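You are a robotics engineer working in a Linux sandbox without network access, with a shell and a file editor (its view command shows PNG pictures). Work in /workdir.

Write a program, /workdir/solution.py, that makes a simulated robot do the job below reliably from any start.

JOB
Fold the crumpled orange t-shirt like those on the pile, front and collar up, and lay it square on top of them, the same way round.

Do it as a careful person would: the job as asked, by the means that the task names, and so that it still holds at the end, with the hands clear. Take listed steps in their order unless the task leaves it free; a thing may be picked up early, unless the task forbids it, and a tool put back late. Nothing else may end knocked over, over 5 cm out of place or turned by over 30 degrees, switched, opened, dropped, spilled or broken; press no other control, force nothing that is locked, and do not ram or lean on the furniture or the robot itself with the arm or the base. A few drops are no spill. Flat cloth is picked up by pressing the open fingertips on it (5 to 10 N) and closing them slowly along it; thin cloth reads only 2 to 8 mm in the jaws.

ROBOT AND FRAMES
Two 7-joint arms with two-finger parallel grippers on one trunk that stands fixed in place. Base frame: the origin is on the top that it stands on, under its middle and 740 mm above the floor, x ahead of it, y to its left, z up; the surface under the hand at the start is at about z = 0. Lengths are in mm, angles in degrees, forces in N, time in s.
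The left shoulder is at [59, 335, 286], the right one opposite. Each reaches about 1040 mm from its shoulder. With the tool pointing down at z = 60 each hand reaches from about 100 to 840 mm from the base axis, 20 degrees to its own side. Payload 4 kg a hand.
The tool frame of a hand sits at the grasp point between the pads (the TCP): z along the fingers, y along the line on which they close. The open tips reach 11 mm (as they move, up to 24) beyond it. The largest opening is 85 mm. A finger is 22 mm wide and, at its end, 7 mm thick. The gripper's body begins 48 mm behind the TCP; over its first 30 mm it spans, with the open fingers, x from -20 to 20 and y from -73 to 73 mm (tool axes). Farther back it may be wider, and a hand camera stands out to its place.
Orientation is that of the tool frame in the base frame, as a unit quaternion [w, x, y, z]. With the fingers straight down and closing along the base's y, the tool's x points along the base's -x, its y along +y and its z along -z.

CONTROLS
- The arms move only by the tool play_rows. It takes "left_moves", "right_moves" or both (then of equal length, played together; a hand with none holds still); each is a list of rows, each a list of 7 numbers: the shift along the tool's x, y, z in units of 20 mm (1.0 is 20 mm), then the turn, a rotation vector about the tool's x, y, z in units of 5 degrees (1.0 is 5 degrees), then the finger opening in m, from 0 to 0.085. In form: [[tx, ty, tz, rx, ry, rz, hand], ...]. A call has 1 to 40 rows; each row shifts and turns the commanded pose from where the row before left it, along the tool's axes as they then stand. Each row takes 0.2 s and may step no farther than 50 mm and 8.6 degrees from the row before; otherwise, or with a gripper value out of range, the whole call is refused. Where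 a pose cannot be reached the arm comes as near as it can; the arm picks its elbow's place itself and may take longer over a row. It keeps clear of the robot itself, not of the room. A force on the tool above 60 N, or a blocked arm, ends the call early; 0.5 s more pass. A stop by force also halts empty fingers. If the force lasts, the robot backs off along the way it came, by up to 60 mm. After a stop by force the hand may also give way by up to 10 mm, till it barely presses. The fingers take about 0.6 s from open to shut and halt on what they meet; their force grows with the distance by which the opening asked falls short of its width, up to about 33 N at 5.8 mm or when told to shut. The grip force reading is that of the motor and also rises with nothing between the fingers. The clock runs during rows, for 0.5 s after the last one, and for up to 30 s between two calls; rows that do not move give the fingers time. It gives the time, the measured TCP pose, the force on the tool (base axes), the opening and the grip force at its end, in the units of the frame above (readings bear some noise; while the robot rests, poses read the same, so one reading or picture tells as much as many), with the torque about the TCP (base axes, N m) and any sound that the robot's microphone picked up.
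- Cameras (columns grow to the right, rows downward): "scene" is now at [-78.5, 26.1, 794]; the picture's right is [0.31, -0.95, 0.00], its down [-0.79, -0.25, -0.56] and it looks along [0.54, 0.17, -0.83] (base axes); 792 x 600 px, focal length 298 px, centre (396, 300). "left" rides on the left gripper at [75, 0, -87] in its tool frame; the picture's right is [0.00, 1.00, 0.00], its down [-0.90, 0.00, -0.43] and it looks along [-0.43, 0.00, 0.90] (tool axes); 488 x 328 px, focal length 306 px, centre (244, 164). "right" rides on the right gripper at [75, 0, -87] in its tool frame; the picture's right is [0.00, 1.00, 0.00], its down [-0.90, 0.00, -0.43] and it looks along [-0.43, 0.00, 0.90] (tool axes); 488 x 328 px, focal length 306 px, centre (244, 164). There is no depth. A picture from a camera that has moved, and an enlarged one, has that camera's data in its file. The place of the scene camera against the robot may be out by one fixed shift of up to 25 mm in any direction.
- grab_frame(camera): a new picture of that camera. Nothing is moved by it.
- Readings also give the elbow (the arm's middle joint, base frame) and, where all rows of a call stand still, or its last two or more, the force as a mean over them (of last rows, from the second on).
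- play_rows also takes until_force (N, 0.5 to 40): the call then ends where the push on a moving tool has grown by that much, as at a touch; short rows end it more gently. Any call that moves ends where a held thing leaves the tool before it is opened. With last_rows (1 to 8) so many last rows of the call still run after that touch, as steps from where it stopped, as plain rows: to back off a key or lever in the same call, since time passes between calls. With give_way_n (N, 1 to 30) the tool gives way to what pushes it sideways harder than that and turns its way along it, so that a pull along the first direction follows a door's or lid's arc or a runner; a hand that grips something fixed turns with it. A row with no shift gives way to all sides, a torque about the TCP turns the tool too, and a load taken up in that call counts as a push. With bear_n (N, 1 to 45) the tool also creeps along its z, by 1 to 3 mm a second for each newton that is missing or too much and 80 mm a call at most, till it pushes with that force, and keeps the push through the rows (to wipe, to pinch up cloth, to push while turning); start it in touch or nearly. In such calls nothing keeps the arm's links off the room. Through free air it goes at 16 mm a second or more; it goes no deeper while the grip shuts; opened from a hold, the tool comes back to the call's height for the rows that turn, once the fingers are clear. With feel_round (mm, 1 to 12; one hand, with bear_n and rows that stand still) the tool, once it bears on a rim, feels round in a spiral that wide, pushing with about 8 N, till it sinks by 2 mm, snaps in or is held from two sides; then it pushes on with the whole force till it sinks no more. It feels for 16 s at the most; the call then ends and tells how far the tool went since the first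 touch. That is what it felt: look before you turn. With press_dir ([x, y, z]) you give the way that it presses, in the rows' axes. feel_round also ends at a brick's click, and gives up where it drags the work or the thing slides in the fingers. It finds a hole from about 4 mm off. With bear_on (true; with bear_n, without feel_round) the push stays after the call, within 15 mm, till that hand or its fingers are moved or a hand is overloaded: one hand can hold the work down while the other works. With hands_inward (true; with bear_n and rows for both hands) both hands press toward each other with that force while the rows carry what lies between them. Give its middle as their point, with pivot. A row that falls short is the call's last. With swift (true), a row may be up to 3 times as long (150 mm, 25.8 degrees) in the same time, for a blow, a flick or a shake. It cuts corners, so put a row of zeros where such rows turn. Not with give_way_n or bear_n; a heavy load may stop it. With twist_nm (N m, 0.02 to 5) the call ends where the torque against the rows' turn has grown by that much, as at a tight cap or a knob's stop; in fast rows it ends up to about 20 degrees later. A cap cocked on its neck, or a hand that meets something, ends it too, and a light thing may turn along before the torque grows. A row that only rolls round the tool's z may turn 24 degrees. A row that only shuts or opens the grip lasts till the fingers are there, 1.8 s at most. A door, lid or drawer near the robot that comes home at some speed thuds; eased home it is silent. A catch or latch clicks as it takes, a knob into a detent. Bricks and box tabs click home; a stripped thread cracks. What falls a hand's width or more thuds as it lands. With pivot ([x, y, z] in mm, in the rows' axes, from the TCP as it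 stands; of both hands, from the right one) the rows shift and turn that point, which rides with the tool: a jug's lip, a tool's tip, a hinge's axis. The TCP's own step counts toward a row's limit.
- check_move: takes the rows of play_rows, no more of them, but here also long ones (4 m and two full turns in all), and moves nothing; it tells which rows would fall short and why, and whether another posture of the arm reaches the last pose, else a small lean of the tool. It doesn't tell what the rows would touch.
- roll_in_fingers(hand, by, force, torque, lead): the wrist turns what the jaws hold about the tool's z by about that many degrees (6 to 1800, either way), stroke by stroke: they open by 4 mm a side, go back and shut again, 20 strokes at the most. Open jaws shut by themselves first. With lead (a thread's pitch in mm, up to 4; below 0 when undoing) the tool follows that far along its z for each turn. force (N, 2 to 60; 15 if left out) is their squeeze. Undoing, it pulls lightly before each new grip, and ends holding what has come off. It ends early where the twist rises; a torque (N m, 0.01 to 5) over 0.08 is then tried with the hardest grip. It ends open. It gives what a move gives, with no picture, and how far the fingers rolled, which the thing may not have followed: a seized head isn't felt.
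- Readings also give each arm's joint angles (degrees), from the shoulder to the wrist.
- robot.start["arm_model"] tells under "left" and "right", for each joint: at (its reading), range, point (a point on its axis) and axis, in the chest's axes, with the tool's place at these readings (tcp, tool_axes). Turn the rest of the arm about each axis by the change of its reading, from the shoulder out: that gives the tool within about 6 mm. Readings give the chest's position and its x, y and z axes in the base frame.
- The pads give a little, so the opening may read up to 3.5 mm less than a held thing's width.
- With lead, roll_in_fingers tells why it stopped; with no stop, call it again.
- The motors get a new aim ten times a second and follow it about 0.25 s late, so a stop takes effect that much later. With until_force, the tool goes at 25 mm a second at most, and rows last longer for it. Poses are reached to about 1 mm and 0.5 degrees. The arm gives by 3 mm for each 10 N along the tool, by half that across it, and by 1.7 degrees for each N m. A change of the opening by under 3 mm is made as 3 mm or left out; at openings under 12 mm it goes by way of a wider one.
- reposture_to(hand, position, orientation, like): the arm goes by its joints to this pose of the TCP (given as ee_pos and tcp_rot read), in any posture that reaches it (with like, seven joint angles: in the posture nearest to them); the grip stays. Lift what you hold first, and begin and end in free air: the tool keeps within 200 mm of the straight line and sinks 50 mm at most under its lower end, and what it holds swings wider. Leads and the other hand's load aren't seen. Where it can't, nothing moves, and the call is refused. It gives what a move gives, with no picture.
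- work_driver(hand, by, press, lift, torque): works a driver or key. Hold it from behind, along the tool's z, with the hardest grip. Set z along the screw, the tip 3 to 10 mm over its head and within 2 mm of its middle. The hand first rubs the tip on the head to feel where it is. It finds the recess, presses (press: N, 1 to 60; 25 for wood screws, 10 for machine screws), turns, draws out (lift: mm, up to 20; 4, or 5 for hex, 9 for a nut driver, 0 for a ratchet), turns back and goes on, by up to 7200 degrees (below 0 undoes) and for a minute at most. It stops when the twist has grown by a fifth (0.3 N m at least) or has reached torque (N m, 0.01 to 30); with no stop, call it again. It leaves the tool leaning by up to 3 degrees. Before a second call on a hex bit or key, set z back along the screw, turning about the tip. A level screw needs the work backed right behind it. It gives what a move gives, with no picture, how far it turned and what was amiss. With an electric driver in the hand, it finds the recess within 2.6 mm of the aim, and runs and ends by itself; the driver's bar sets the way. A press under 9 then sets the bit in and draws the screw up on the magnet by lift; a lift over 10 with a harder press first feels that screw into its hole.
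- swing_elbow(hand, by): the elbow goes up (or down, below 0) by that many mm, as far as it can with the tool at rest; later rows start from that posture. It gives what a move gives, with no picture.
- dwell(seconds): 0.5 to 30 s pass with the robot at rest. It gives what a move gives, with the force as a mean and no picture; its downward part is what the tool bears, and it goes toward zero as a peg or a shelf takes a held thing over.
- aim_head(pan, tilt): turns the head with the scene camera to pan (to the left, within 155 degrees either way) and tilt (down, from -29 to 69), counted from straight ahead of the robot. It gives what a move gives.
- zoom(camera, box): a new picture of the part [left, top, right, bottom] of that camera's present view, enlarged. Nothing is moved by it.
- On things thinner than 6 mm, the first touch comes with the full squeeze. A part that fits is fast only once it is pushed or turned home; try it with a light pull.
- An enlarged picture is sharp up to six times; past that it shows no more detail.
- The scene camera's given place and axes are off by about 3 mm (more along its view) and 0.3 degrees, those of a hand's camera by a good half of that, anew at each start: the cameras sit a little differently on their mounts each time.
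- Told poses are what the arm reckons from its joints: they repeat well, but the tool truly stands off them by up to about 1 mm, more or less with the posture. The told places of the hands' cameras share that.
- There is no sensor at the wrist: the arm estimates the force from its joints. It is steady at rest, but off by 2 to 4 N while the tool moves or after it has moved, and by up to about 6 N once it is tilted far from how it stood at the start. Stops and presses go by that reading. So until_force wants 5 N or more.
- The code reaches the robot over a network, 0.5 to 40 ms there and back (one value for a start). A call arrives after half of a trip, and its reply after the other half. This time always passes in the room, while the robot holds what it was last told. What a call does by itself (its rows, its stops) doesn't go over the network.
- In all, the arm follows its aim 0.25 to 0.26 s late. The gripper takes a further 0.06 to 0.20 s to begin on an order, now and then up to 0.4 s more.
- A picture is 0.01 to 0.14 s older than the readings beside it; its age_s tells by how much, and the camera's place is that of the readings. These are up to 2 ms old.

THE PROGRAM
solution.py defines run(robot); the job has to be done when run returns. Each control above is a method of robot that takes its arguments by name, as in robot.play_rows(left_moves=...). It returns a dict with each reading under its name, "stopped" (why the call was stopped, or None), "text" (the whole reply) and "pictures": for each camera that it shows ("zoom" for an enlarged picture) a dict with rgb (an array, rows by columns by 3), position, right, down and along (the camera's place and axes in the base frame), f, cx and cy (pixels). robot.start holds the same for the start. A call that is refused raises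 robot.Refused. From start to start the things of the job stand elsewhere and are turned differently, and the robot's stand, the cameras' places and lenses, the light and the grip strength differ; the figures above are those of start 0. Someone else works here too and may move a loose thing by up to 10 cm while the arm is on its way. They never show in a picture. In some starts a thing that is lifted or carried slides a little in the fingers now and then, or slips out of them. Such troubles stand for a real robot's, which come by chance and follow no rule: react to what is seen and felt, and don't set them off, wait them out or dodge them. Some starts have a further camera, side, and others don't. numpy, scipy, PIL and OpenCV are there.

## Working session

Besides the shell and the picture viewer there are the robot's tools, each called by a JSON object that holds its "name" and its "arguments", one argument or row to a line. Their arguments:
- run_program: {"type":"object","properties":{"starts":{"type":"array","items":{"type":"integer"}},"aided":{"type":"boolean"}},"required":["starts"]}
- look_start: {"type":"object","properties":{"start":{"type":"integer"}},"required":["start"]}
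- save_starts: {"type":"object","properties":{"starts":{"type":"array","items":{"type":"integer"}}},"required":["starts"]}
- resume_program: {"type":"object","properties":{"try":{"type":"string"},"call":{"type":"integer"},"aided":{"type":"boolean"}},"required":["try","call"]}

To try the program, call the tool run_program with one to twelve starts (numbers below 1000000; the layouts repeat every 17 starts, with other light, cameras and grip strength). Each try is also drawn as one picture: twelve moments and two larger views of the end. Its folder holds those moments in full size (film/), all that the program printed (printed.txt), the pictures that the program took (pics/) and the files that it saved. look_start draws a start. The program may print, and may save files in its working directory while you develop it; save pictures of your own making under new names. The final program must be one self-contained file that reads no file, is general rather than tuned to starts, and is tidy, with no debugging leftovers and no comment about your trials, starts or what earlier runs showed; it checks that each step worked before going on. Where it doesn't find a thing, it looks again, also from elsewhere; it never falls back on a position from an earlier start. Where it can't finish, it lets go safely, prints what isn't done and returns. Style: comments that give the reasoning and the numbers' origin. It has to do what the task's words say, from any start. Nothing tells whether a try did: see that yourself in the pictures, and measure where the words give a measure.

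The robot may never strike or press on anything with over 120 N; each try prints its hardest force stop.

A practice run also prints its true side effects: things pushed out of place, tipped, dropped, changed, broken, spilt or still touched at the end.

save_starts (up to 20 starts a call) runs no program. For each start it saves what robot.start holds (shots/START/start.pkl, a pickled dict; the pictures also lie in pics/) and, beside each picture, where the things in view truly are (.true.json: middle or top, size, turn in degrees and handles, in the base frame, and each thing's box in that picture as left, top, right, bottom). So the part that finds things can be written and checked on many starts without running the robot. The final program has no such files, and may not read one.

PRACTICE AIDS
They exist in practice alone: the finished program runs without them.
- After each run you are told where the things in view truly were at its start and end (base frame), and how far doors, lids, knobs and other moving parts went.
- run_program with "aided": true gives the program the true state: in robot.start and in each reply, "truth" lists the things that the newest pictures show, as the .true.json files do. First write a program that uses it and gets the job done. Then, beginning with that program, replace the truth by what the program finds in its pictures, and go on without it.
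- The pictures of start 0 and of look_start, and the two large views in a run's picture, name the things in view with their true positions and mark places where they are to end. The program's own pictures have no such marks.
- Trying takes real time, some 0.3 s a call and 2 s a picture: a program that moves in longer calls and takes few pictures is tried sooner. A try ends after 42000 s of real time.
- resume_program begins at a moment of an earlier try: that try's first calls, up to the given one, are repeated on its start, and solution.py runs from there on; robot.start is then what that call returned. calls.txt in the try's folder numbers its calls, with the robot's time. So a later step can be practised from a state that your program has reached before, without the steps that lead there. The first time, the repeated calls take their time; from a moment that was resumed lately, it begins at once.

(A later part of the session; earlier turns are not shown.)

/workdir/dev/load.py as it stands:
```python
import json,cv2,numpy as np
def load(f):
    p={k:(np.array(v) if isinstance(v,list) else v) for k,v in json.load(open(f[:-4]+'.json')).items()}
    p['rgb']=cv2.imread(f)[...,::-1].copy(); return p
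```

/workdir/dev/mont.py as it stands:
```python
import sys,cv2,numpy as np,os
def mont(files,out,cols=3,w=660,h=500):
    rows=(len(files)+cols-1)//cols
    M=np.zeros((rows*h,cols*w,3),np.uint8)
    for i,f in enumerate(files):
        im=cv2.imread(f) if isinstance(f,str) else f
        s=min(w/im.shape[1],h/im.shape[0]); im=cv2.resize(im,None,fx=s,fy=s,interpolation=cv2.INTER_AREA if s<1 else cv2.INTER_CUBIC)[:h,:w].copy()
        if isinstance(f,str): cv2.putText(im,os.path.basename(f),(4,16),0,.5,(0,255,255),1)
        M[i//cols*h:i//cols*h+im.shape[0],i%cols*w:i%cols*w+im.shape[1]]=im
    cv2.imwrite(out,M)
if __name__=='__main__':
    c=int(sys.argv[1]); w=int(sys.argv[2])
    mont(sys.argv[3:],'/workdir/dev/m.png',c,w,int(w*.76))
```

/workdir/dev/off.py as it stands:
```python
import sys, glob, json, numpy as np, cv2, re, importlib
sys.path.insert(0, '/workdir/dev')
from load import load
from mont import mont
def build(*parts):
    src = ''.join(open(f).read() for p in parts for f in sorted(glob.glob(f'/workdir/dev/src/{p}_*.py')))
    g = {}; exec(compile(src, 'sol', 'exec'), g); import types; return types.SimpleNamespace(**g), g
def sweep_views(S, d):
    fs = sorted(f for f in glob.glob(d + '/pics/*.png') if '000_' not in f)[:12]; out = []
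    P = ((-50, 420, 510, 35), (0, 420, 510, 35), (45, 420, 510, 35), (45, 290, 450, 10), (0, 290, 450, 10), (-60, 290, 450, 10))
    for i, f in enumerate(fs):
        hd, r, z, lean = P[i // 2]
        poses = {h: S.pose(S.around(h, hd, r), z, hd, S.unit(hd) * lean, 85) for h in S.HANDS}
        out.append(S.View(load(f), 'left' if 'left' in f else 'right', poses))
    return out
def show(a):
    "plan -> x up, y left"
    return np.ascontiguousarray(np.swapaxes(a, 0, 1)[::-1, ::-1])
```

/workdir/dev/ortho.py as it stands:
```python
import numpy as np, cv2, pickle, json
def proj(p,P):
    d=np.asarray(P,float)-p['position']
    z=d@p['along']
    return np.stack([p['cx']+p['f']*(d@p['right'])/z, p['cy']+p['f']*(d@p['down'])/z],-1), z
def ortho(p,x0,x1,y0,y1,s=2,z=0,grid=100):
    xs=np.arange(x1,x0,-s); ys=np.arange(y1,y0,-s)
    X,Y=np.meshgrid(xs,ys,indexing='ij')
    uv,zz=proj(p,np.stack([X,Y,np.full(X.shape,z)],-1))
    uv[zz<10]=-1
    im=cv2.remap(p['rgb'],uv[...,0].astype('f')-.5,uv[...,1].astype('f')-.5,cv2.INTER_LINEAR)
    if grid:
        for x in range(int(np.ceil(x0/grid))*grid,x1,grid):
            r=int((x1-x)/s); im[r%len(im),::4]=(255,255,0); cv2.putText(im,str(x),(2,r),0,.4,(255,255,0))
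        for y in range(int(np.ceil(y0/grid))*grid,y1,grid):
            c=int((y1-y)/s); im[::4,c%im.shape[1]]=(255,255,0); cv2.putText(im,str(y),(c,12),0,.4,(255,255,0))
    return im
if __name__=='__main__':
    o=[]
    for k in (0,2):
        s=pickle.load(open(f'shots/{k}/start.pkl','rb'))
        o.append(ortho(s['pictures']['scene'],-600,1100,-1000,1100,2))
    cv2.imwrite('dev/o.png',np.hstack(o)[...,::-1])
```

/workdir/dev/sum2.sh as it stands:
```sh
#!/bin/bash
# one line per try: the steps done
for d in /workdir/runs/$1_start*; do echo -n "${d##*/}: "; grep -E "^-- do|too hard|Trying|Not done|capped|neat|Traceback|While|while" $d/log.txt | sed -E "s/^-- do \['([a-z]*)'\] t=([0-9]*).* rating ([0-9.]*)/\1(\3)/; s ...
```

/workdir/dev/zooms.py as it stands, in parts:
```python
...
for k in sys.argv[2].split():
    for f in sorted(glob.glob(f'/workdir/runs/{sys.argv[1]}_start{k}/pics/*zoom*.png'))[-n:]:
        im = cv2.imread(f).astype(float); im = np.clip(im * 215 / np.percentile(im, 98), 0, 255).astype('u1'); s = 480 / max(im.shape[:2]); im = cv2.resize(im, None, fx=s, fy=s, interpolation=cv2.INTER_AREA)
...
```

```bash
cd /workdir/dev; cp -r src src_025; ./sum2.sh 025; cat steps.py pick.py
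```

```text
025_start12: heap(0.4) tip(1.1) spread(0.4) [a hand holds no cloth] [the orange shirt is nowhere in view] [the arms cannot follow a move] [the arms cannot follow a move] [the arms cannot follow a move] [the arms cannot follow a move] [the arms cannot follow a move] [the arms cannot follow a move] [the arms cannot follow a move] Not done: the shirt does not lie folded and square on the pile. 
025_start17: heap(0.4) tip(0.6) spread(0.4) spread(1.1) hem(107.1) X hem(107.1) X hem(1.8) hem(2.0) side(0.0) side(0.9) tow(1.4) half(4.2) stack(8.9) neat False heap(0.4) tip(0.4) spread(0.5) spread(0.6) hem(88.2) X hem(88.2) X hem(1.8) hem(2.5) side(0.0) side(1.1) capped 
025_start18: heap(0.4) tip(1.1) spread(0.4) spread(0.5) spread(0.5) hem(149.6) X hem(149.6) X hem(5.5) turn(0.6) hem(9.4) X hem(9.4) X hem(2.0) turn(0.7) hem(2.0) turn(0.6) hem(1.9) hem(2.0) hem(2.0) hem(2.0) hem(2.1) hem(2.1) hem(2.1) hem(2.1) spread(0.4) capped 
025_start20: heap(0.4) tip(0.6) spread(0.4) spread(1.1) hem(97.8) X hem(97.8) X hem(1.8) hem(3.3) side(0.0) side(0.9) tow(4.1) half(3.5) stack(84.5) X heap(0.4) hem(566.2) X hem(566.2) X hem(3.1) spread(1.1) hem(106.4) X hem(106.4) X hem(345.8) X hem(106.4) X hem(345.8) X spread(0.4) hem(112.2) X hem(112.2) X hem(1.8) side(0.0) side(1.0) tow(2.3) half(4.2) heap(0.4) tip(0.5) capped 
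025_start23: heap(0.4) hem(597.1) X hem(597.1) X hem(2.0) spread(0.4) hem(92.6) X hem(92.6) X hem(1.8) hem(1.9) side(0.0) side(0.9) tow(2.2) half(6.4) [a move ended early: stopped in row 6 (le] stack(8.2) neat True 
025_start24: heap(0.4) tip(1.1) spread(0.5) spread(0.5) [a hand holds no cloth] heap(0.4) tip(0.5) spread(0.5) spread(1.2) hem(111.0) X hem(111.0) X hem(1.8) side(0.0) side(1.0) tow(1.4) half(3.2) stack(15.7) [no free way for the hands] stack(18.5) X heap(0.4) tip(0.5) spread(0.4) spread(0.4) spread(0.4) hem(167.8) X hem(167.8) X hem(184.5) X hem(167.8) X hem(184.5) X spread(0.4) spread(0.7) capped 
025_start31: heap(0.5) tip(0.5) spread(0.6) spread(1.1) hem(111.4) X hem(111.4) X hem(2.5) hem(3.8) side(0.1) side(2.6) tow(3.4) half(5.1) [a move ended early: a hand fell short] stack(16.7) neat True 
025_start32: heap(0.4) tip(0.9) spread(0.4) spread(1.3) hem(114.6) X hem(114.6) X hem(1.9) spread(0.4) spread(0.8) spread(3.6) spread(0.4) hem(108.0) X hem(108.0) X hem(1.8) side(0.0) side(2.2) tow(2.8) half(3.1) heap(0.4) tip(0.4) spread(0.5) spread(0.4) hem(104.7) X hem(104.7) X hem(1.8) hem(2.1) capped 
025_start4: heap(0.4) tip(0.7) spread(0.4) spread(0.5) hem(1.8) spread(0.4) hem(7.8) X hem(7.8) spread(0.4) hem(30.2) X hem(30.2) X hem(1.8) spread(0.4) hem(5.4) X hem(5.4) spread(0.4) hem(5.5) X hem(5.5) heap(0.4) tip(0.5) spread(0.5) hem(230.0) X hem(230.0) X hem(114.4) X hem(230.0) X hem(114.4) X spread(1.8) hem(12.0) X hem(12.0) X hem(138.2) X hem(12.0) capped 
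025_start70: heap(0.7) tip(0.1) spread(2.4) spread(6.5) hem(2.0) side(2.9) side(0.3) half(0.3) stack(5.2) neat False heap(0.1) tip(0.1) spread(2.5) spread(8.2) hem(2.0) hem(2.3) side(2.7) side(0.4) half(0.6) stack(3.2) neat True 
025_start77: heap(0.8) tip(19.9) X heap(0.1) tip(0.1) spread(5.0) spread(13.3) hem(2.9) spread(12.3) spread(13.2) hem(3.0) side(3.3) side(0.1) half(1.3) stack(5.9) neat False heap(0.4) tip(0.4) spread(5.0) spread(13.5) hem(3.0) hem(3.2) capped 
025_start79: heap(0.8) tip(0.1) spread(2.5) spread(16.2) hem(2.0) side(3.1) side(0.3) half(0.4) stack(2.6) neat True 
"""steps.py try [cols] [first last]: the shirt before each step, seen from above"""
from off import *
from ortho import ortho
import os
d = '/workdir/runs/' + sys.argv[1]; cols = int(sys.argv[2]) if len(sys.argv) > 2 else 5
lo, hi = (int(sys.argv[3]), int(sys.argv[4])) if len(sys.argv) > 4 else (0, 99)
L = open(d + '/log.txt').read().split('== step after call ')[1:]
files = sorted(f for f in glob.glob(d + '/pics/*.png') if '/000_' not in f); pic = dict(zip(map(int, re.findall(r'(?m)^#(\d+) pic', open(d + '/log.txt').read())), files))
ims = []; W = min(1950 // cols, 640); SZ = int(os.environ.get('SZ', 640))
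sh = sorted(int(re.findall(r'shirt_(\d+)', f)[0]) for f in glob.glob(d + '/shirt_*.txt'))
for i, blk in enumerate(L):
    if not lo <= i <= hi: continue
    c0 = int(blk.split()[0]); nxt = int(L[i + 1].split()[0]) if i + 1 < len(L) else 1e9
    s = [k for k in sh if c0 < k <= nxt]
    if not s: continue
    o = np.loadtxt(f'{d}/shirt_{s[0]}.txt').reshape(-1, 2); m = (o.max(0) + o.min(0)) / 2
    x0, x1, y0, y1 = int(m[0] - SZ / 2), int(m[0] - SZ / 2) + SZ, int(m[1] - SZ / 2), int(m[1] - SZ / 2) + SZ
    best = None
    for n, cam in re.findall(r'#(\d+) pic (left|right)', blk):
        if int(n) > s[0]: break
        f = [pic[int(n)]] if int(n) in pic else []
        if not f: continue
        im = ortho(load(f[0]), x0, x1, y0, y1, SZ / W, 4, 0).astype(int)
        sc = ((im[..., 2] < .45 * im[..., 0]) & (im[..., 0] > 40)).sum()
        if best is None or sc > 1.15 * best[0]: best = sc, im, n
    if best is None: continue
    im = np.clip(best[1][..., ::-1] * (200 / np.percentile(best[1], 97)), 0, 255).astype('u1').copy()
    px = lambda p: (int((y1 - p[1]) * W / SZ), int((x1 - p[0]) * W / SZ))
    for p in o[::3]: cv2.circle(im, px(p), 0, (255, 255, 0))
    t = re.search(r'own (\[\[.*?\]\]) neck (\[.*?\])', blk)
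    if t:
        for k, p in enumerate(eval(t[1])): cv2.putText(im, str(k), (px(p)[0] - 4, px(p)[1] + 4), 0, .5, (255, 0, 0), 2)
        cv2.putText(im, 'N', (px(eval(t[2]))[0] - 4, px(eval(t[2]))[1] + 4), 0, .5, (255, 0, 0), 2)
    for g in re.findall(r'aim \w+ \[(.*?)\]', blk): cv2.circle(im, px([float(v) for v in g.split()]), 6, (0, 0, 255), 2)
    do = ([None] + list(re.finditer(r"-- do \['(\w+)'.*", blk)))[-1]
    cv2.putText(im, f"{i} #{best[2]} {do[1] if do else ''} {'T' if 'Trying' in blk else ''} @{m.astype(int).tolist()}", (4, 14), 0, .5, (0, 255, 255), 1)
    ims.append(im)
mont(ims, '/workdir/dev/m.png', cols, W, W)
"""pick.py run 'k:i k:i ...' [cols]: chosen tiles of steps.py from several tries"""
import sys, subprocess, cv2, numpy as np, os
from mont import mont
cols = int(sys.argv[3]) if len(sys.argv) > 3 else 4; ims = []
for w in sys.argv[2].split():
    k, i = w.split(':'); subprocess.run(['python3', 'steps.py', f'{sys.argv[1]}_start{k}', str(cols), i, i])
    im = cv2.imread('m.png'); W = im.shape[0]; im = im[:, :W].copy(); cv2.putText(im, 'start ' + k, (4, W - 6), 0, .5, (0, 255, 255), 1); ims.append(im)
mont(ims, 'm.png', cols, W, W)
```

```bash
cd /workdir/dev; grep -n "" ../runs/025_start12/log.txt | sed -n '/do \[.spread/,$p' | cut -c1-330 | head -40; grep layout ../runs/025_start12/log.txt; python3 steps.py 025_start12 4
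```

```text
73:-- do ['spread'] t=125.3 rating 0.4
74:#58 [540s t=128.9 cpu0.2] approach14  [359,600,120] F[0,-1,2] o39.1 g0 q[-39,27,6,110,-7,44,19] | [423,161,121] F[-1,2,1] o39.1 g0 q[36,55,-40,65,33,69,103]
75:#59 [542s t=131.4 cpu0.0] straighten0  [359,600,120] F[0,-1,2] o39.1 g0 q[-39,27,6,110,-7,44,19] | [423,162,120] F[0,2,0] o39.1 g0 q[53,49,0,66,-2,64,124]
76:#60 pic left cpu0.0 own [[426, 167, 2], [504, 238, 14], [381, 414, 48], [394, 302, 24]] neck [334.0, 548.0, 2.0] open 0.38 top 55.0 corners [[330, 587, 15], [416, 150, 8], [515, 234, 15], [362, 594, 23]]
77:   aim left [370. 584.   2.  31.   1.  -2.  39.] moved 0
78:#61 pic right cpu0.0 own [[426, 167, 2], [504, 238, 14], [381, 414, 48], [394, 302, 24]] neck [334.0, 548.0, 2.0] open 0.38 top 55.0 corners [[330, 587, 15], [416, 150, 8], [515, 234, 15], [362, 594, 23]]
79:   aim right [422. 181.   2. 176.   0.   2.  39.] moved -2
80:#62 [550s t=132.7 cpu0.0] pinch4  [360,602,26] F[-1,-1,7] o39.5 g1 q[-41,39,4,114,-9,28,22] | [421,161,25] F[1,3,2] o39.1 g0 q[53,56,-1,71,-1,52,124]
81:#63 [574s t=134.7 cpu0.0] pinch7  [369,585,29] F[-4,3,6] o10.1 g0 q[-38,38,4,115,-10,27,20] | [423,181,26] F[-1,0,8] o12.7 g0 q[54,58,-1,66,-1,54,122]
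82:#64 [637s t=140.2 cpu0.0] pinch1  [370,584,29] F[-2,1,8] o0.4 g2 q[-38,38,4,115,-9,28,19] | [422,183,26] F[-1,2,8] o2.5 g10 q[54,58,-1,66,0,54,122]
83:#65 [674s t=144.0 cpu0.0] carry15  [611,348,422] F[-2,1,0] o0.0 g0 q[-3,29,-2,48,1,95,-2] | [486,-14,419] F[-1,2,-2] o2.5 g10 q[34,29,3,48,-8,99,116]
84:Trying again: a hand holds no cloth
85:#66 [692s t=145.9 cpu0.0] let_go7  [610,348,422] F[-2,0,0] o0.0 g0 q[-3,29,-2,48,1,95,-2] | [486,-12,119] F[1,2,-1] o2.5 g9 q[34,38,2,90,-10,49,123]
86:#67 [705s t=147.2 cpu0.0] let_go1  [611,347,421] F[-2,0,1] o38.8 g0 q[-3,28,-2,48,1,95,-2] | [487,-12,118] F[1,3,0] o39.5 g0 q[34,38,2,89,-10,49,123]
87:#68 [710s t=148.1 cpu0.0] let_go2  [611,347,421] F[-2,0,1] o38.8 g0 q[-3,29,-2,48,1,95,-2] | [487,-12,165] F[0,1,-2] o39.5 g0 q[34,35,2,86,-9,56,121]
88:== step after call 68 things [(array([656., 493.]), 401), (array([-218.,  127.]), 345)] ['heap', 'tip', 'drop']
89:#69 [712s t=150.7 cpu0.1] look_at10  [465,269,422] F[0,0,0] o85.1 g0 q[3,12,-7,72,2,94,-1] | [303,159,501] F[0,3,0] o85.1 g0 q[51,26,-5,40,-17,100,94]
90:#70 pic right cpu0.0 own [[540, -140, -733], [336, -15, -733], [615, 92, -725], [338, -35, -726]] neck [559.0, -48.0, -716.0] open 0.37 top -674.0 corners [[398, 112, -726], [307, 2, -732], [559, -151, -733], [615, 107, -730]]
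91:#71 pic left cpu0.0 own [[540, -140, -733], [336, -15, -733], [615, 92, -725], [338, -35, -726]] neck [559.0, -48.0, -716.0] open 0.37 top -674.0 corners [[398, 112, -726], [307, 2, -732], [559, -151, -733], [615, 107, -730]]
92:#72 [713s t=152.6 cpu0.0] sweep6  [388,281,342] F[-1,-1,0] o85.1 g0 q[1,14,-7,86,-1,94,1] | [210,-37,339] F[0,2,1] o85.1 g0 q[35,8,-4,99,-25,85,119]
93:#73 [714s t=154.5 cpu0.0] straighten0  [421,274,451] F[-1,1,0] o85.1 g0 q[8,-11,-1,95,0,71,0] | [210,-36,339] F[0,2,1] o85.1 g0 q[35,8,-4,99,-25,85,119]
94:#74 [718s t=161.2 cpu0.0] straighten0  [421,274,450] F[-1,1,0] o85.1 g0 q[8,-11,-1,95,0,71,0] | [391,-176,450] F[0,1,0] o85.1 g0 q[23,-11,-1,95,-1,71,1]
95:#75 [721s t=165.1 cpu0.0] sweep13  [327,15,518] F[-1,0,1] o85.1 g0 q[24,-10,-19,86,-7,68,7] | [327,-646,518] F[-2,1,-2] o85.1 g0 q[-6,-13,31,87,14,69,-13]
96:#76 pic left cpu0.0 own [[540, -140, -733], [336, -15, -733], [615, 92, -725], [338, -35, -726]] neck [559.0, -48.0, -716.0] open 0.37 top -674.0 corners [[398, 112, -726], [307, 2, -732], [559, -151, -733], [615, 107, -730]]
97:#77 pic right cpu0.0 own [[540, -140, -733], [336, -15, -733], [615, 92, -725], [338, -35, -726]] neck [559.0, -48.0, -716.0] open 0.37 top -674.0 corners [[398, 112, -726], [307, 2, -732], [559, -151, -733], [615, 107, -730]]
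98:#78 [723s t=168.2 cpu0.0] sweep9  [474,327,519] F[-1,1,1] o85.1 g0 q[4,-9,3,86,1,69,-1] | [471,-332,519] F[0,1,-2] o85.1 g0 q[13,-10,10,87,3,68,-2]
99:#79 pic left cpu0.0 own [[540, -140, -733], [336, -15, -733], [615, 92, -725], [338, -35, -726]] neck [559.0, -48.0, -716.0] open 0.37 top -674.0 corners [[398, 112, -726], [307, 2, -732], [559, -151, -733], [615, 107, -730]]
100:#80 pic right cpu0.0 own [[540, -140, -733], [336, -15, -733], [615, 92, -725], [338, -35, -726]] neck [559.0, -48.0, -716.0] open 0.37 top -674.0 corners [[398, 112, -726], [307, 2, -732], [559, -151, -733], [615, 107, -730]]
101:#81 [725s t=171.4 cpu0.0] sweep9  [352,623,520] F[0,0,0] o85.1 g0 q[-15,-11,22,87,9,69,-7] | [351,-37,519] F[0,1,-3] o85.1 g0 q[30,-10,-11,86,-4,68,4]
102:#82 pic left cpu0.0 own [[540, -140, -733], [336, -15, -733], [615, 92, -725], [338, -35, -726]] neck [559.0, -48.0, -716.0] open 0.37 top -674.0 corners [[398, 112, -726], [307, 2, -732], [559, -151, -733], [615, 107, -730]]
103:#83 pic right cpu0.0 own [[540, -140, -733], [336, -15, -733], [615, 92, -725], [338, -35, -726]] neck [559.0, -48.0, -716.0] open 0.37 top -674.0 corners [[398, 112, -726], [307, 2, -732], [559, -151, -733], [615, 107, -730]]
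104:#84 [727s t=173.7 cpu0.0] sweep5  [265,535,461] F[1,0,1] o85.1 g0 q[-16,-7,25,84,3,98,-4] | [265,-125,461] F[0,3,0] o85.1 g0 q[30,-5,-12,83,-1,98,2]
105:#85 pic left cpu0.0 own [[540, -140, -733], [336, -15, -733], [615, 92, -725], [338, -35, -726]] neck [559.0, -48.0, -716.0] open 0.37 top -674.0 corners [[398, 112, -726], [307, 2, -732], [559, -151, -733], [615, 107, -730]]
106:#86 pic right cpu0.0 own [[540, -140, -733], [336, -15, -733], [615, 92, -725], [338, -35, -726]] neck [559.0, -48.0, -716.0] open 0.37 top -674.0 corners [[398, 112, -726], [307, 2, -732], [559, -151, -733], [615, 107, -730]]
107:#87 [729s t=175.8 cpu0.0] sweep7  [348,329,462] F[-1,0,1] o85.1 g0 q[3,-6,3,84,0,98,0] | [349,-330,461] F[0,3,-2] o85.1 g0 q[10,-6,9,84,1,98,-1]
108:#88 pic left cpu0.0 own [[540, -140, -733], [336, -15, -733], [615, 92, -725], [338, -35, -726]] neck [559.0, -48.0, -716.0] open 0.37 top -674.0 corners [[398, 112, -726], [307, 2, -732], [559, -151, -733], [615, 107, -730]]
109:#89 pic right cpu0.0 own [[540, -140, -733], [336, -15, -733], [615, 92, -725], [338, -35, -726]] neck [559.0, -48.0, -716.0] open 0.37 top -674.0 corners [[398, 112, -726], [307, 2, -732], [559, -151, -733], [615, 107, -730]]
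110:#90 [731s t=179.0 cpu0.0] sweep9  [205,80,459] F[0,0,1] o85.1 g0 q[29,-6,-27,83,-2,98,4] | [206,-580,461] F[0,3,-1] o85.1 g0 q[-11,-9,40,84,6,98,-8]
111:#91 pic left cpu0.0 own [[540, -140, -733], [336, -15, -733], [615, 92, -725], [338, -35, -726]] neck [559.0, -48.0, -716.0] open 0.37 top -674.0 corners [[398, 112, -726], [307, 2, -732], [559, -151, -733], [615, 107, -730]]
112:#92 pic right cpu0.0 own [[540, -140, -733], [336, -15, -733], [615, 92, -725], [338, -35, -726]] neck [559.0, -48.0, -716.0] open 0.37 top -674.0 corners [[398, 112, -726], [307, 2, -732], [559, -151, -733], [615, 107, -730]]
layout {'shift': array([0., 0.]), 'side': 1, 'flat': array([266.,  26., 326.]), 'drags': {'left': array([336., 565., 194.]), 'right': array([154.,  61., 300.])}, 'spread': array([175., 306., 250.]), 'spread_side': -1, 'planned_cramp': np.float64(2.8796728490213113)}
```

View /workdir/runs/025_start12/film.png

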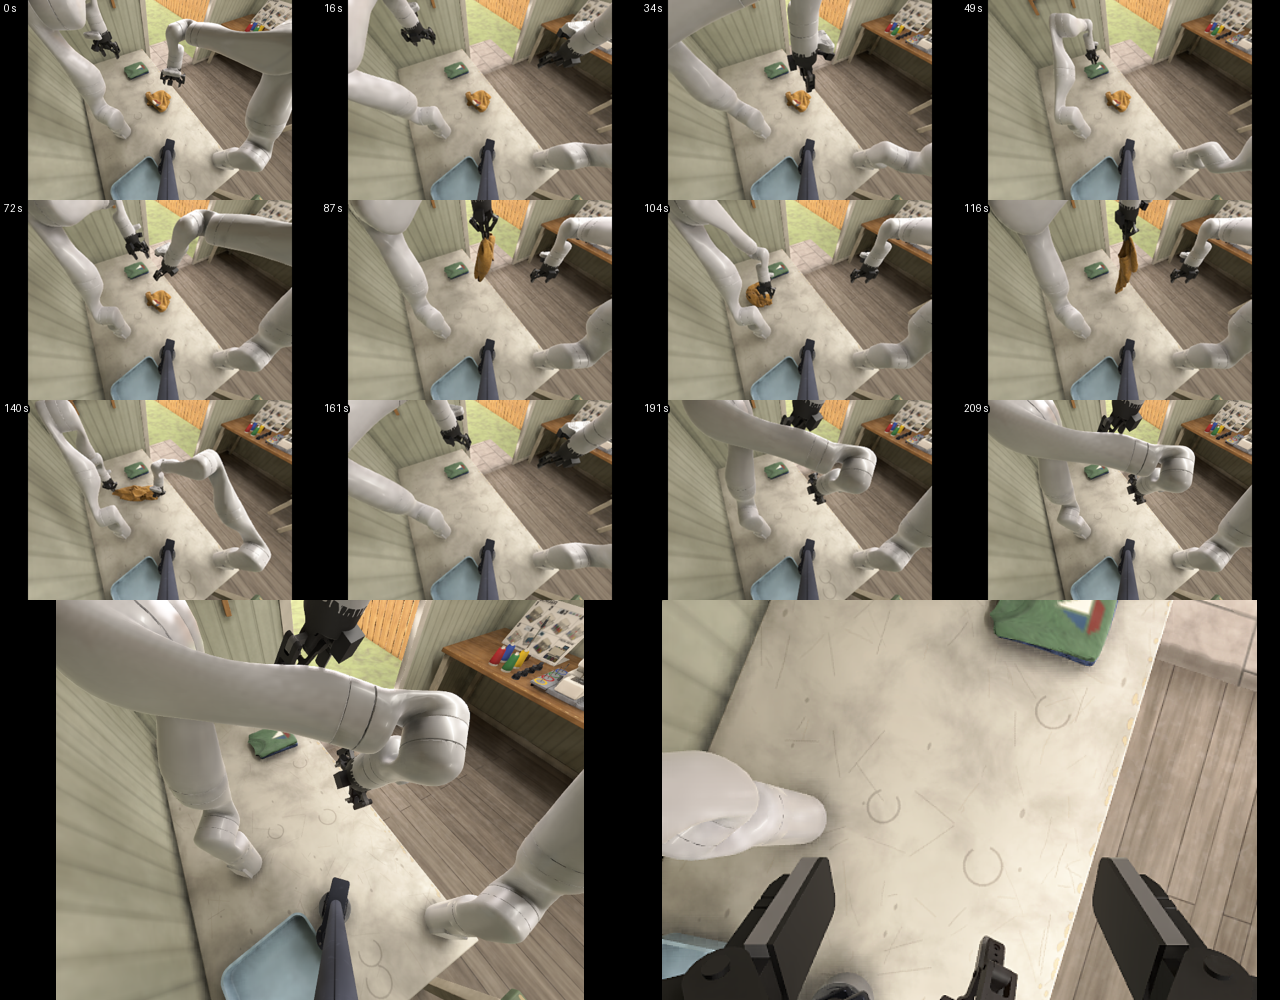

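View /workdir/dev/m.png

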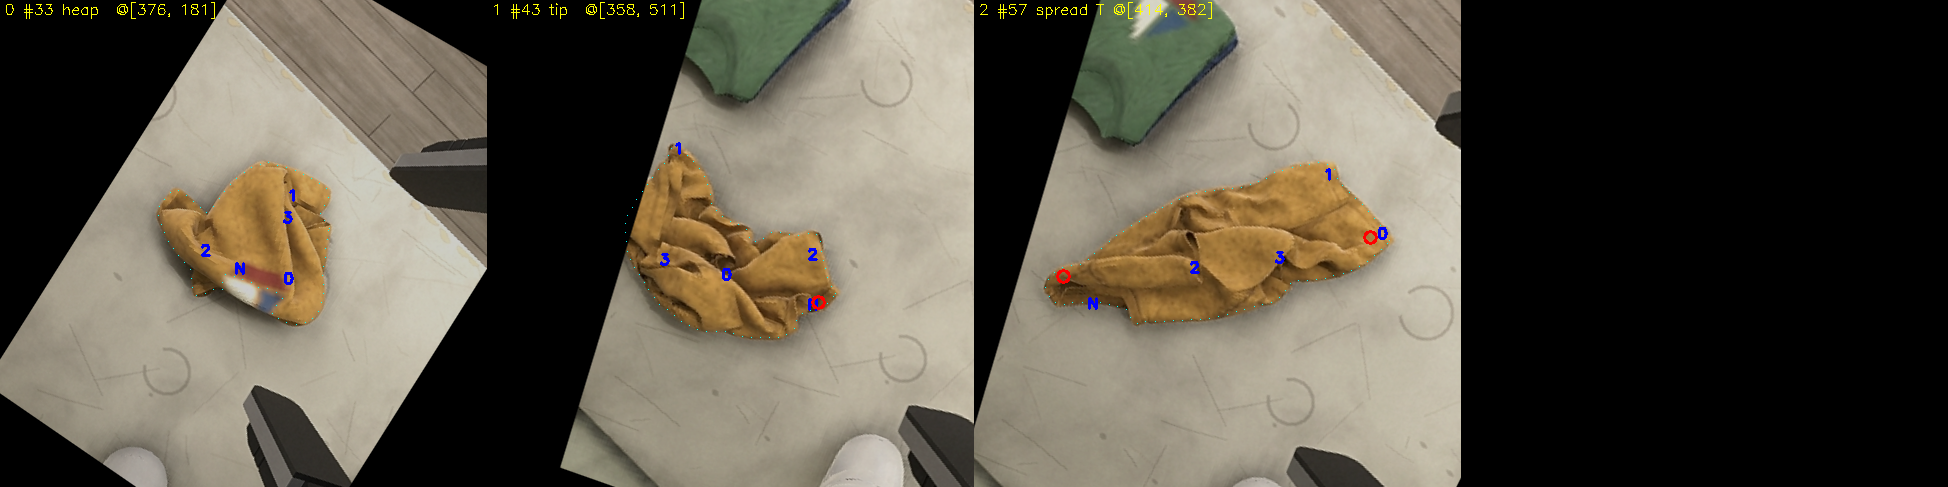

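```bash
cd /workdir/dev; cat > z2.py <<'E'
"""z2.py run 'k:first:count ...' [cols]: enlarged pictures by their index in the try"""
from off import *
ims = []
for w in sys.argv[2].split():
    k, a, n = w.split(':'); fs = sorted(glob.glob(f'/workdir/runs/{sys.argv[1]}_start{k}/pics/*zoom*.png'))
    for f in fs[int(a):][:int(n)]:
        im = cv2.imread(f).astype(float); im = np.clip(im * 215 / np.percentile(im, 98), 0, 255).astype('u1')
        cv2.putText(im, k + ' ' + f.split('/')[-1], (4, 320), 0, .5, (0, 255, 255), 1); ims.append(im)
mont(ims, 'm.png', int(sys.argv[3]) if len(sys.argv) > 3 else 4, 488, 328)
E
for k in 17 70 77 79 31 23 20 32 24; do echo "== $k $(ls ../runs/025_start$k/pics/*zoom*.png | wc -l)"; grep -E "squared|faces_up|neat|print area|find_pile|do \['(half|stack)" ../runs/025_start$k/log.txt | sed 's/array//g; s/np.float64//g' | cut -c1-150 | sed -n '/do \[.half/,$p'; done; python3 z2.py 025 "17:0:4 70:0:4 77:0:4"
```

```text
== 17 4
-- do ['half'] t=347.9 rating 4.2
   print area 2476 at [-10.  25.] views 2
   squared [([208., -54., -32.]), ([192., 212.]), (11.0)] print
   faces_up True print
   find_pile {'frame': ([658., 484.,  47.]), 'size': ([191., 231.]), 'top': (37.30009599980799), 'body': ([187., 219.])}
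-- do ['stack'] t=380.6 rating 8.9
   print area 2684 at [16. 17.] views 1
   squared [([674., 473.,  58.]), ([215., 213.]), (17.0)] print
   faces_up False print
   neat False
   squared [([337., 216., -27.]), ([251., 406.]), (32.0)]
== 70 12
-- do ['half'] t=264.7 rating 0.3
   print area 2740 at [  2. -23.] views 1
   squared [([409.,  47., 168.]), ([191., 207.]), (19.0)] print
   faces_up True print
   find_pile {'frame': ([ 133., -559.,  -88.]), 'size': ([190., 225.]), 'top': (41.18920252142736), 'body': ([186., 213.])}
   find_pile {'frame': ([ 211., -534.,  -80.]), 'size': ([193., 224.]), 'top': (41.18920252142736), 'body': ([189., 212.])}
-- do ['stack'] t=309.5 rating 5.2
   print area 2744 at [-26.  -3.] views 1
   squared [([ 206., -544.,  -78.]), ([189., 201.]), (7.0)] print
   faces_up True print
   neat False
   squared [([ 410., -111.,  171.]), ([257., 422.]), (23.0)]
   squared [([ 384., -109.,  167.]), ([196., 424.]), (10.0)]
-- do ['half'] t=596.6 rating 0.6
   print area 2588 at [ -7. -39.] views 1
   squared [([415.,  28., 165.]), ([205., 211.]), (12.0)] print
   faces_up True print
   find_pile {'frame': ([ 214., -537.,  -79.]), 'size': ([190., 225.]), 'top': (41.18920252142736), 'body': ([186., 213.])}
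-- do ['stack'] t=620.9 rating 3.2
   print area 2876 at [-40.   7.] views 1
   squared [([ 208., -533.,  -76.]), ([205., 219.]), (14.0)] print
   faces_up True print
   neat True
   print area 2872 at [-40.   7.] views 1
   squared [([ 208., -533.,  -76.]), ([206., 219.]), (13.0)] print
   print area 3024 at [-39.   9.] views 1
   squared [([ 132., -559.,  -76.]), ([213., 214.]), (15.0)] print
== 77 4
-- do ['half'] t=416.8 rating 1.3
   print area 2908 at [  4. -36.] views 1
   squared [([344.,  83., 165.]), ([191., 203.]), (7.0)] print
   faces_up True print
   find_pile {'frame': ([  76., -504.,  -90.]), 'size': ([190., 226.]), 'top': (39.97861317883707), 'body': ([186., 214.])}
   find_pile {'frame': ([ 274., -470.,  -72.]), 'size': ([187., 226.]), 'top': (39.97861317883707), 'body': ([183., 214.])}
-- do ['stack'] t=466.7 rating 5.9
   print area 2892 at [-37.  -7.] views 1
   squared [([ 276., -464.,  -77.]), ([192., 200.]), (14.0)] print
   faces_up True print
   neat False
   find_pile {'frame': ([ 281., -469.,  -78.]), 'size': ([217., 237.]), 'top': (39.97861317883707), 'body': ([213., 225.])}
== 79 8
-- do ['half'] t=263.0 rating 0.4
   print area 3032 at [  3. -36.] views 1
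   squared [([402.,  21., 162.]), ([188., 204.]), (13.0)] print
   faces_up True print
   find_pile {'frame': ([ 127., -555.,  -88.]), 'size': ([191., 228.]), 'top': (39.98714850305287), 'body': ([187., 216.])}
   find_pile {'frame': ([ 242., -535.,  -78.]), 'size': ([193., 225.]), 'top': (39.98714850305287), 'body': ([189., 213.])}
-- do ['stack'] t=309.0 rating 2.6
   print area 3124 at [-39. -13.] views 1
   squared [([ 241., -539.,  -72.]), ([187., 209.]), (11.0)] print
   faces_up True print
   neat True
   print area 3112 at [-40. -12.] views 1
   squared [([ 242., -539.,  -72.]), ([186., 209.]), (11.0)] print
   print area 2684 at [-40.   4.] views 1
   squared [([ 125., -574.,  -71.]), ([195., 211.]), (12.0)] print
== 31 4
-- do ['half'] t=327.6 rating 5.1
   print area 2740 at [-7. 32.] views 1
   squared [([171., -49., -30.]), ([187., 205.]), (18.0)] print
   faces_up True print
   find_pile {'frame': ([618., 449.,  47.]), 'size': ([187., 228.]), 'top': (41.600623991264115), 'body': ([183., 216.])}
-- do ['stack'] t=378.2 rating 16.7
   print area 2760 at [31.  9.] views 1
   squared [([621., 447.,  49.]), ([186., 206.]), (8.0)] print
   faces_up True print
   neat True
== 23 4
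-- do ['half'] t=320.7 rating 6.4
   print area 2708 at [-4. 40.] views 1
   squared [([198., -51., -30.]), ([182., 204.]), (8.0)] print
   faces_up True print
   find_pile {'frame': ([651., 484.,  47.]), 'size': ([188., 227.]), 'top': (41.60023999879999), 'body': ([184., 215.])}
-- do ['stack'] t=380.2 rating 8.2
   print area 2640 at [39.  7.] views 1
   squared [([656., 476.,  46.]), ([175., 209.]), (14.0)] print
   faces_up True print
   neat True
== 20 4
-- do ['half'] t=335.6 rating 3.5
   print area 2344 at [-4. 30.] views 2
   squared [([175., -57., -42.]), ([194., 206.]), (12.0)] print
   faces_up True print
   find_pile {'frame': ([656., 485.,  47.]), 'size': ([190., 228.]), 'top': (41.400239997840025), 'body': ([186., 216.])}
-- do ['stack'] t=366.3 rating 84.5
   squared [([346., 215., -29.]), ([263., 414.]), (47.0)]
   squared [([376., 195., -34.]), ([187., 422.]), (7.0)]
   squared [([292.,  70., -35.]), ([186., 417.]), (10.0)]
-- do ['half'] t=626.2 rating 4.2
   print area 2544 at [-4. 44.] views 2
   squared [([196., -60., -28.]), ([195., 194.]), (5.0)] print
   faces_up True print
== 32 2
-- do ['half'] t=461.0 rating 3.1
   print area 2652 at [-10.  43.] views 1
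   squared [([204., -57., -35.]), ([213., 205.]), (13.0)] print
== 24 4
-- do ['half'] t=416.4 rating 3.2
   print area 2720 at [ 4. 34.] views 2
   squared [([201., -89., -35.]), ([210., 221.]), (11.0)] print
   faces_up True print
   find_pile {'frame': ([656., 483.,  47.]), 'size': ([192., 230.]), 'top': (36.700383996928025), 'body': ([188., 218.])}
-- do ['stack'] t=445.4 rating 15.7
   print area 2616 at [ 5. 38.] views 1
   squared [([196., -90., -34.]), ([210., 224.]), (9.0)] print
   faces_up True print
   find_pile {'frame': ([656., 482.,  47.]), 'size': ([191., 230.]), 'top': (36.700383996928025), 'body': ([187., 218.])}
-- do ['stack'] t=464.6 rating 18.5
```

View /workdir/dev/m.png

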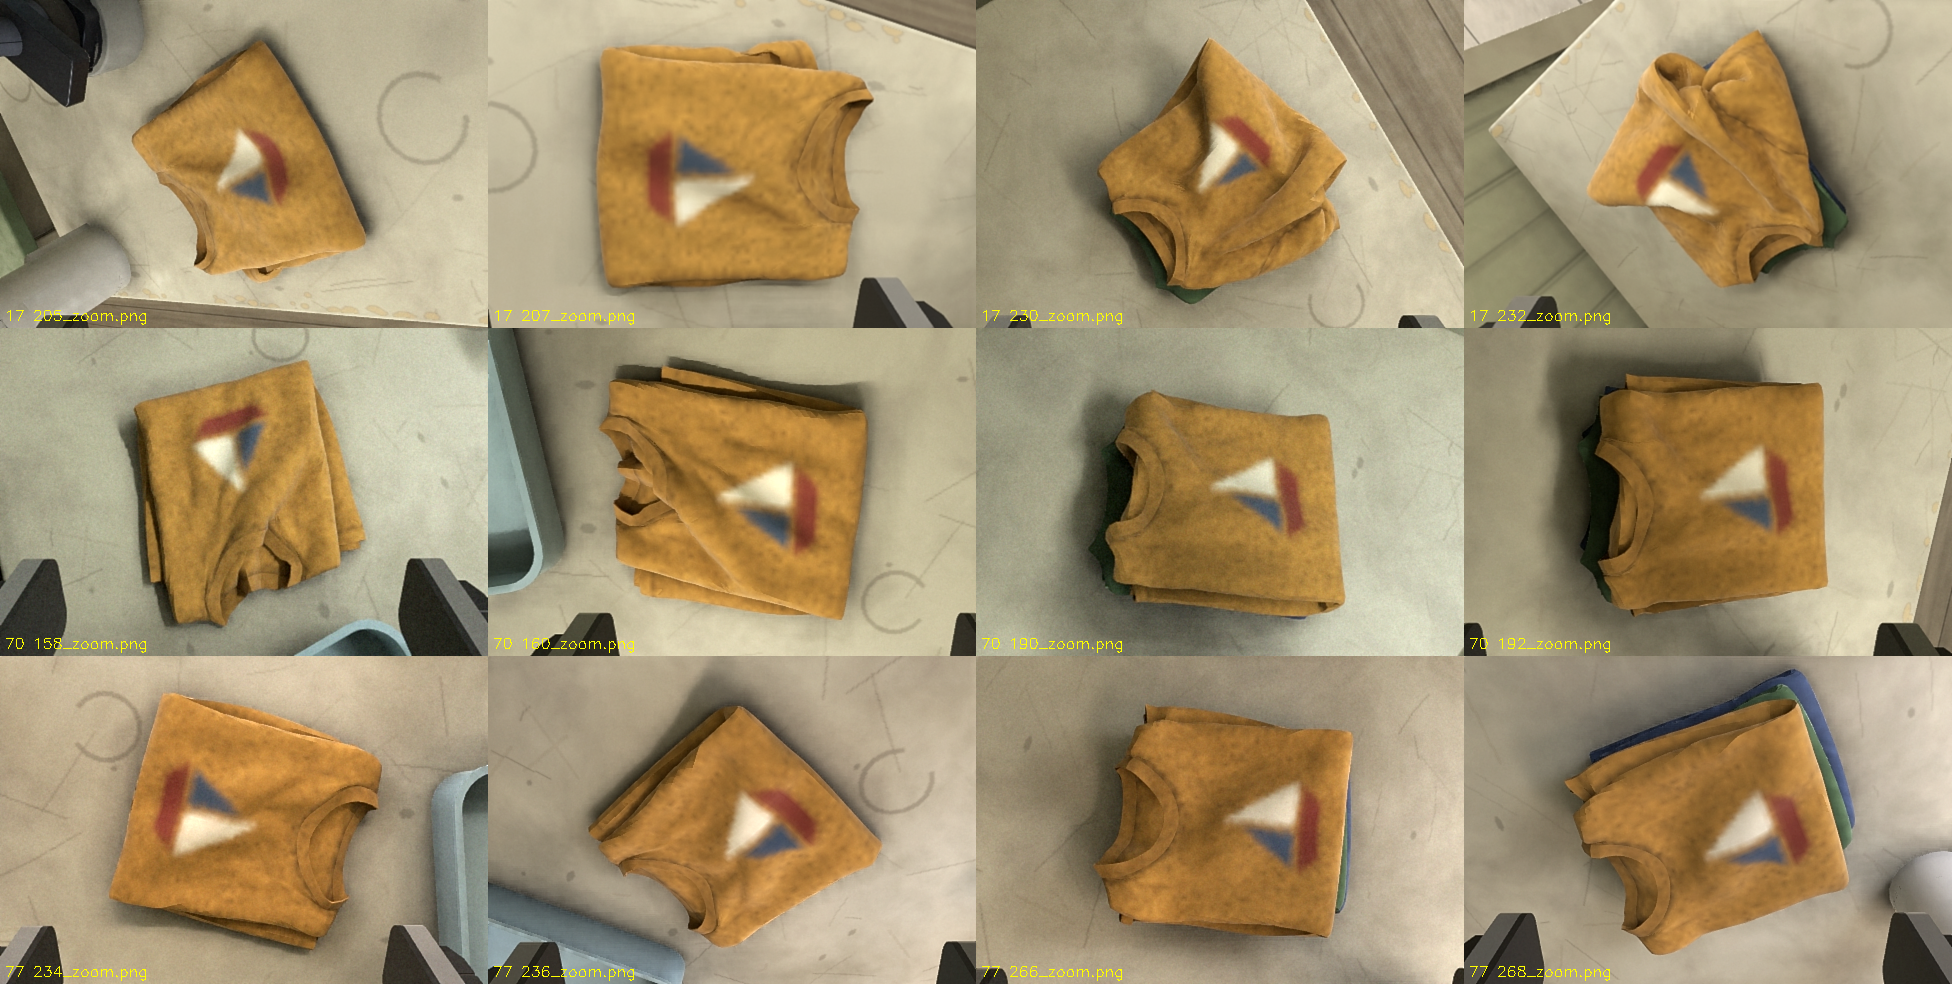

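```bash
cd /workdir/dev; cat ../shots/0/pics/000_scene.true.json 2>/dev/null | head -c 1800; echo; cat meas.py; python3 meas.py 025 "half stack"; python3 z2.py 025 "79:0:4 31:0:4 23:0:4 20:0:4 32:0:2 24:0:2"
```

```text
{"time_s": 0.0, "things": [{"name": "small t-shirt", "centre": [428.0, 216.0, 24.0], "corners": [[334.0, 260.0, 21.0], [361.0, 115.0, 27.0], [531.0, 154.0, 3.0], [447.0, 342.0, 7.0]], "top_z": 68.0, "own_corners": [[401.0, 156.0, 1.0], [504.0, 195.0, 1.0], [391.0, 270.0, 1.0], [475.0, 189.0, 11.0]], "lies_open": 0.22, "neck": [387.0, 221.0, 2.0], "box": [344, 268, 415, 324]}, {"name": "folded small t-shirt", "centre": [655.0, 484.0, 31.0], "size": [189.0, 229.0, 21.0], "yaw": 46.0, "tilt": 0, "foot_top_z": [21.0, 42.0], "box": [303, 206, 371, 252]}, {"name": "folded small t-shirt", "centre": [661.0, 489.0, 10.0], "size": [189.0, 229.0, 21.0], "yaw": 44.0, "tilt": 0, "foot_top_z": [-2.0, 22.0], "box": [305, 232, 371, 254]}]}
"""meas.py run: packets' outlines in their own frame"""
from off import *
S, g = build('[a-i]'); np.set_printoptions(precision=0, suppress=True, linewidth=250); ims = []
for d in sorted(glob.glob(f'/workdir/runs/{sys.argv[1]}*_start*')):
    L = open(d + '/log.txt').read().split('== step after call ')[1:]
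    sh = sorted(int(re.findall(r'shirt_(\d+)', f)[0]) for f in glob.glob(d + '/shirt_*.txt'))
    for i, blk in enumerate(L):
        c0 = int(blk.split()[0]); s = [k for k in sh if c0 < k]; done = re.findall(r"'(\w+)'", blk.split('\n')[0]); m = re.search(r'squared \[array\(\[(.*?)\]', blk)
        if not s or not m or done[-1] not in sys.argv[2].split(): continue
        T = object.__new__(S.Shirt); T.trace(np.loadtxt(f'{d}/shirt_{s[0]}.txt').reshape(-1, 2))
        fr, size = T.squared(float(m[1].split(',')[2]))[:2]; loc = S.to_local(fr, T.outline); off = (abs(loc) - size / 2).max(1)
        print(d[14:], i, done[-1], size, 'full', np.ptp(loc, axis=0), 'out', np.r_[loc.max(0), -loc.min(0)] - np.tile(size / 2, 2), 'in', round(-off.min()), 'p10', round(-np.percentile(off, 10)), 'stray', round(T.squared(fr[2])[2]), 'fill', round(S.area(np.clip(loc, -size / 2, size / 2)) / size.prod(), 3))
        im = np.zeros((500 if size[1] > 300 else 280, 260, 3), 'u1'); px = lambda p: np.rint(p * (1, -1) + (130, len(im) / 2)).astype('i4')
        cv2.polylines(im, [px(S.box(size[0] / 2, -size[1] / 2, size[1] / 2))], True, (90, 90, 90)); cv2.polylines(im, [px(loc)], True, (0, 160, 255)); cv2.putText(im, f'{d[19:]} {i} {done[-1]}', (60, 140), 0, .45, (0, 255, 255), 1); ims.append(im)
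mont(ims, 'm.png', 7, 260, len(ims[0]))
025_start17 10 half [191. 212.] full [201. 223.] out [8. 3. 2. 9.] in 15 p10 6 stray 9 fill 0.96
025_start17 11 stack [215. 213.] full [244. 234.] out [15. 13. 14.  9.] in 27 p10 12 stray 17 fill 0.915
025_start20 10 half [194. 206.] full [203. 222.] out [ 6.  6.  3. 11.] in 15 p10 7 stray 13 fill 0.951
025_start20 19 half [195. 193.] full [199. 200.] out [1. 2. 3. 4.] in 6 p10 2 stray 6 fill 0.986
025_start23 10 half [183. 203.] full [190. 212.] out [1. 2. 7. 6.] in 6 p10 2 stray 8 fill 0.98
025_start23 11 stack [175. 209.] full [186. 222.] out [ 4. 11.  7.  3.] in 9 p10 5 stray 12 fill 0.969
025_start24 13 half [210. 221.] full [215. 230.] out [4. 2. 1. 8.] in 14 p10 8 stray 10 fill 0.954
025_start24 14 half [210. 224.] full [216. 234.] out [4. 4. 2. 6.] in 16 p10 9 stray 9 fill 0.949
025_start31 11 half [187. 205.] full [190. 224.] out [ 1.  2.  1. 17.] in 14 p10 5 stray 19 fill 0.966
025_start31 12 stack [186. 206.] full [189. 212.] out [2. 4. 2. 1.] in 12 p10 3 stray 6 fill 0.976
025_start32 14 half [214. 205.] full [216. 216.] out [1. 2. 2. 9.] in 13 p10 6 stray 11 fill 0.959
025_start70 8 half [191. 206.] full [196. 231.] out [ 4.  5.  2. 19.] in 18 p10 8 stray 20 fill 0.949
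025_start70 9 stack [190. 201.] full [196. 212.] out [4. 5. 3. 5.] in 11 p10 5 stray 7 fill 0.967
025_start70 18 half [205. 211.] full [211. 223.] out [ 3.  1.  3. 11.] in 21 p10 9 stray 13 fill 0.946
025_start70 19 stack [205. 219.] full [217. 232.] out [ 7. 12.  4.  1.] in 20 p10 6 stray 13 fill 0.96
025_start77 12 half [191. 203.] full [195. 209.] out [3. 2. 2. 5.] in 7 p10 5 stray 7 fill 0.973
025_start77 13 stack [192. 201.] full [196. 215.] out [ 3. 11.  2.  3.] in 13 p10 4 stray 14 fill 0.97
025_start79 8 half [188. 204.] full [190. 217.] out [ 1.  2.  2. 11.] in 9 p10 4 stray 11 fill 0.974
025_start79 9 stack [187. 209.] full [195. 220.] out [6. 9. 2. 2.] in 12 p10 4 stray 12 fill 0.971
```

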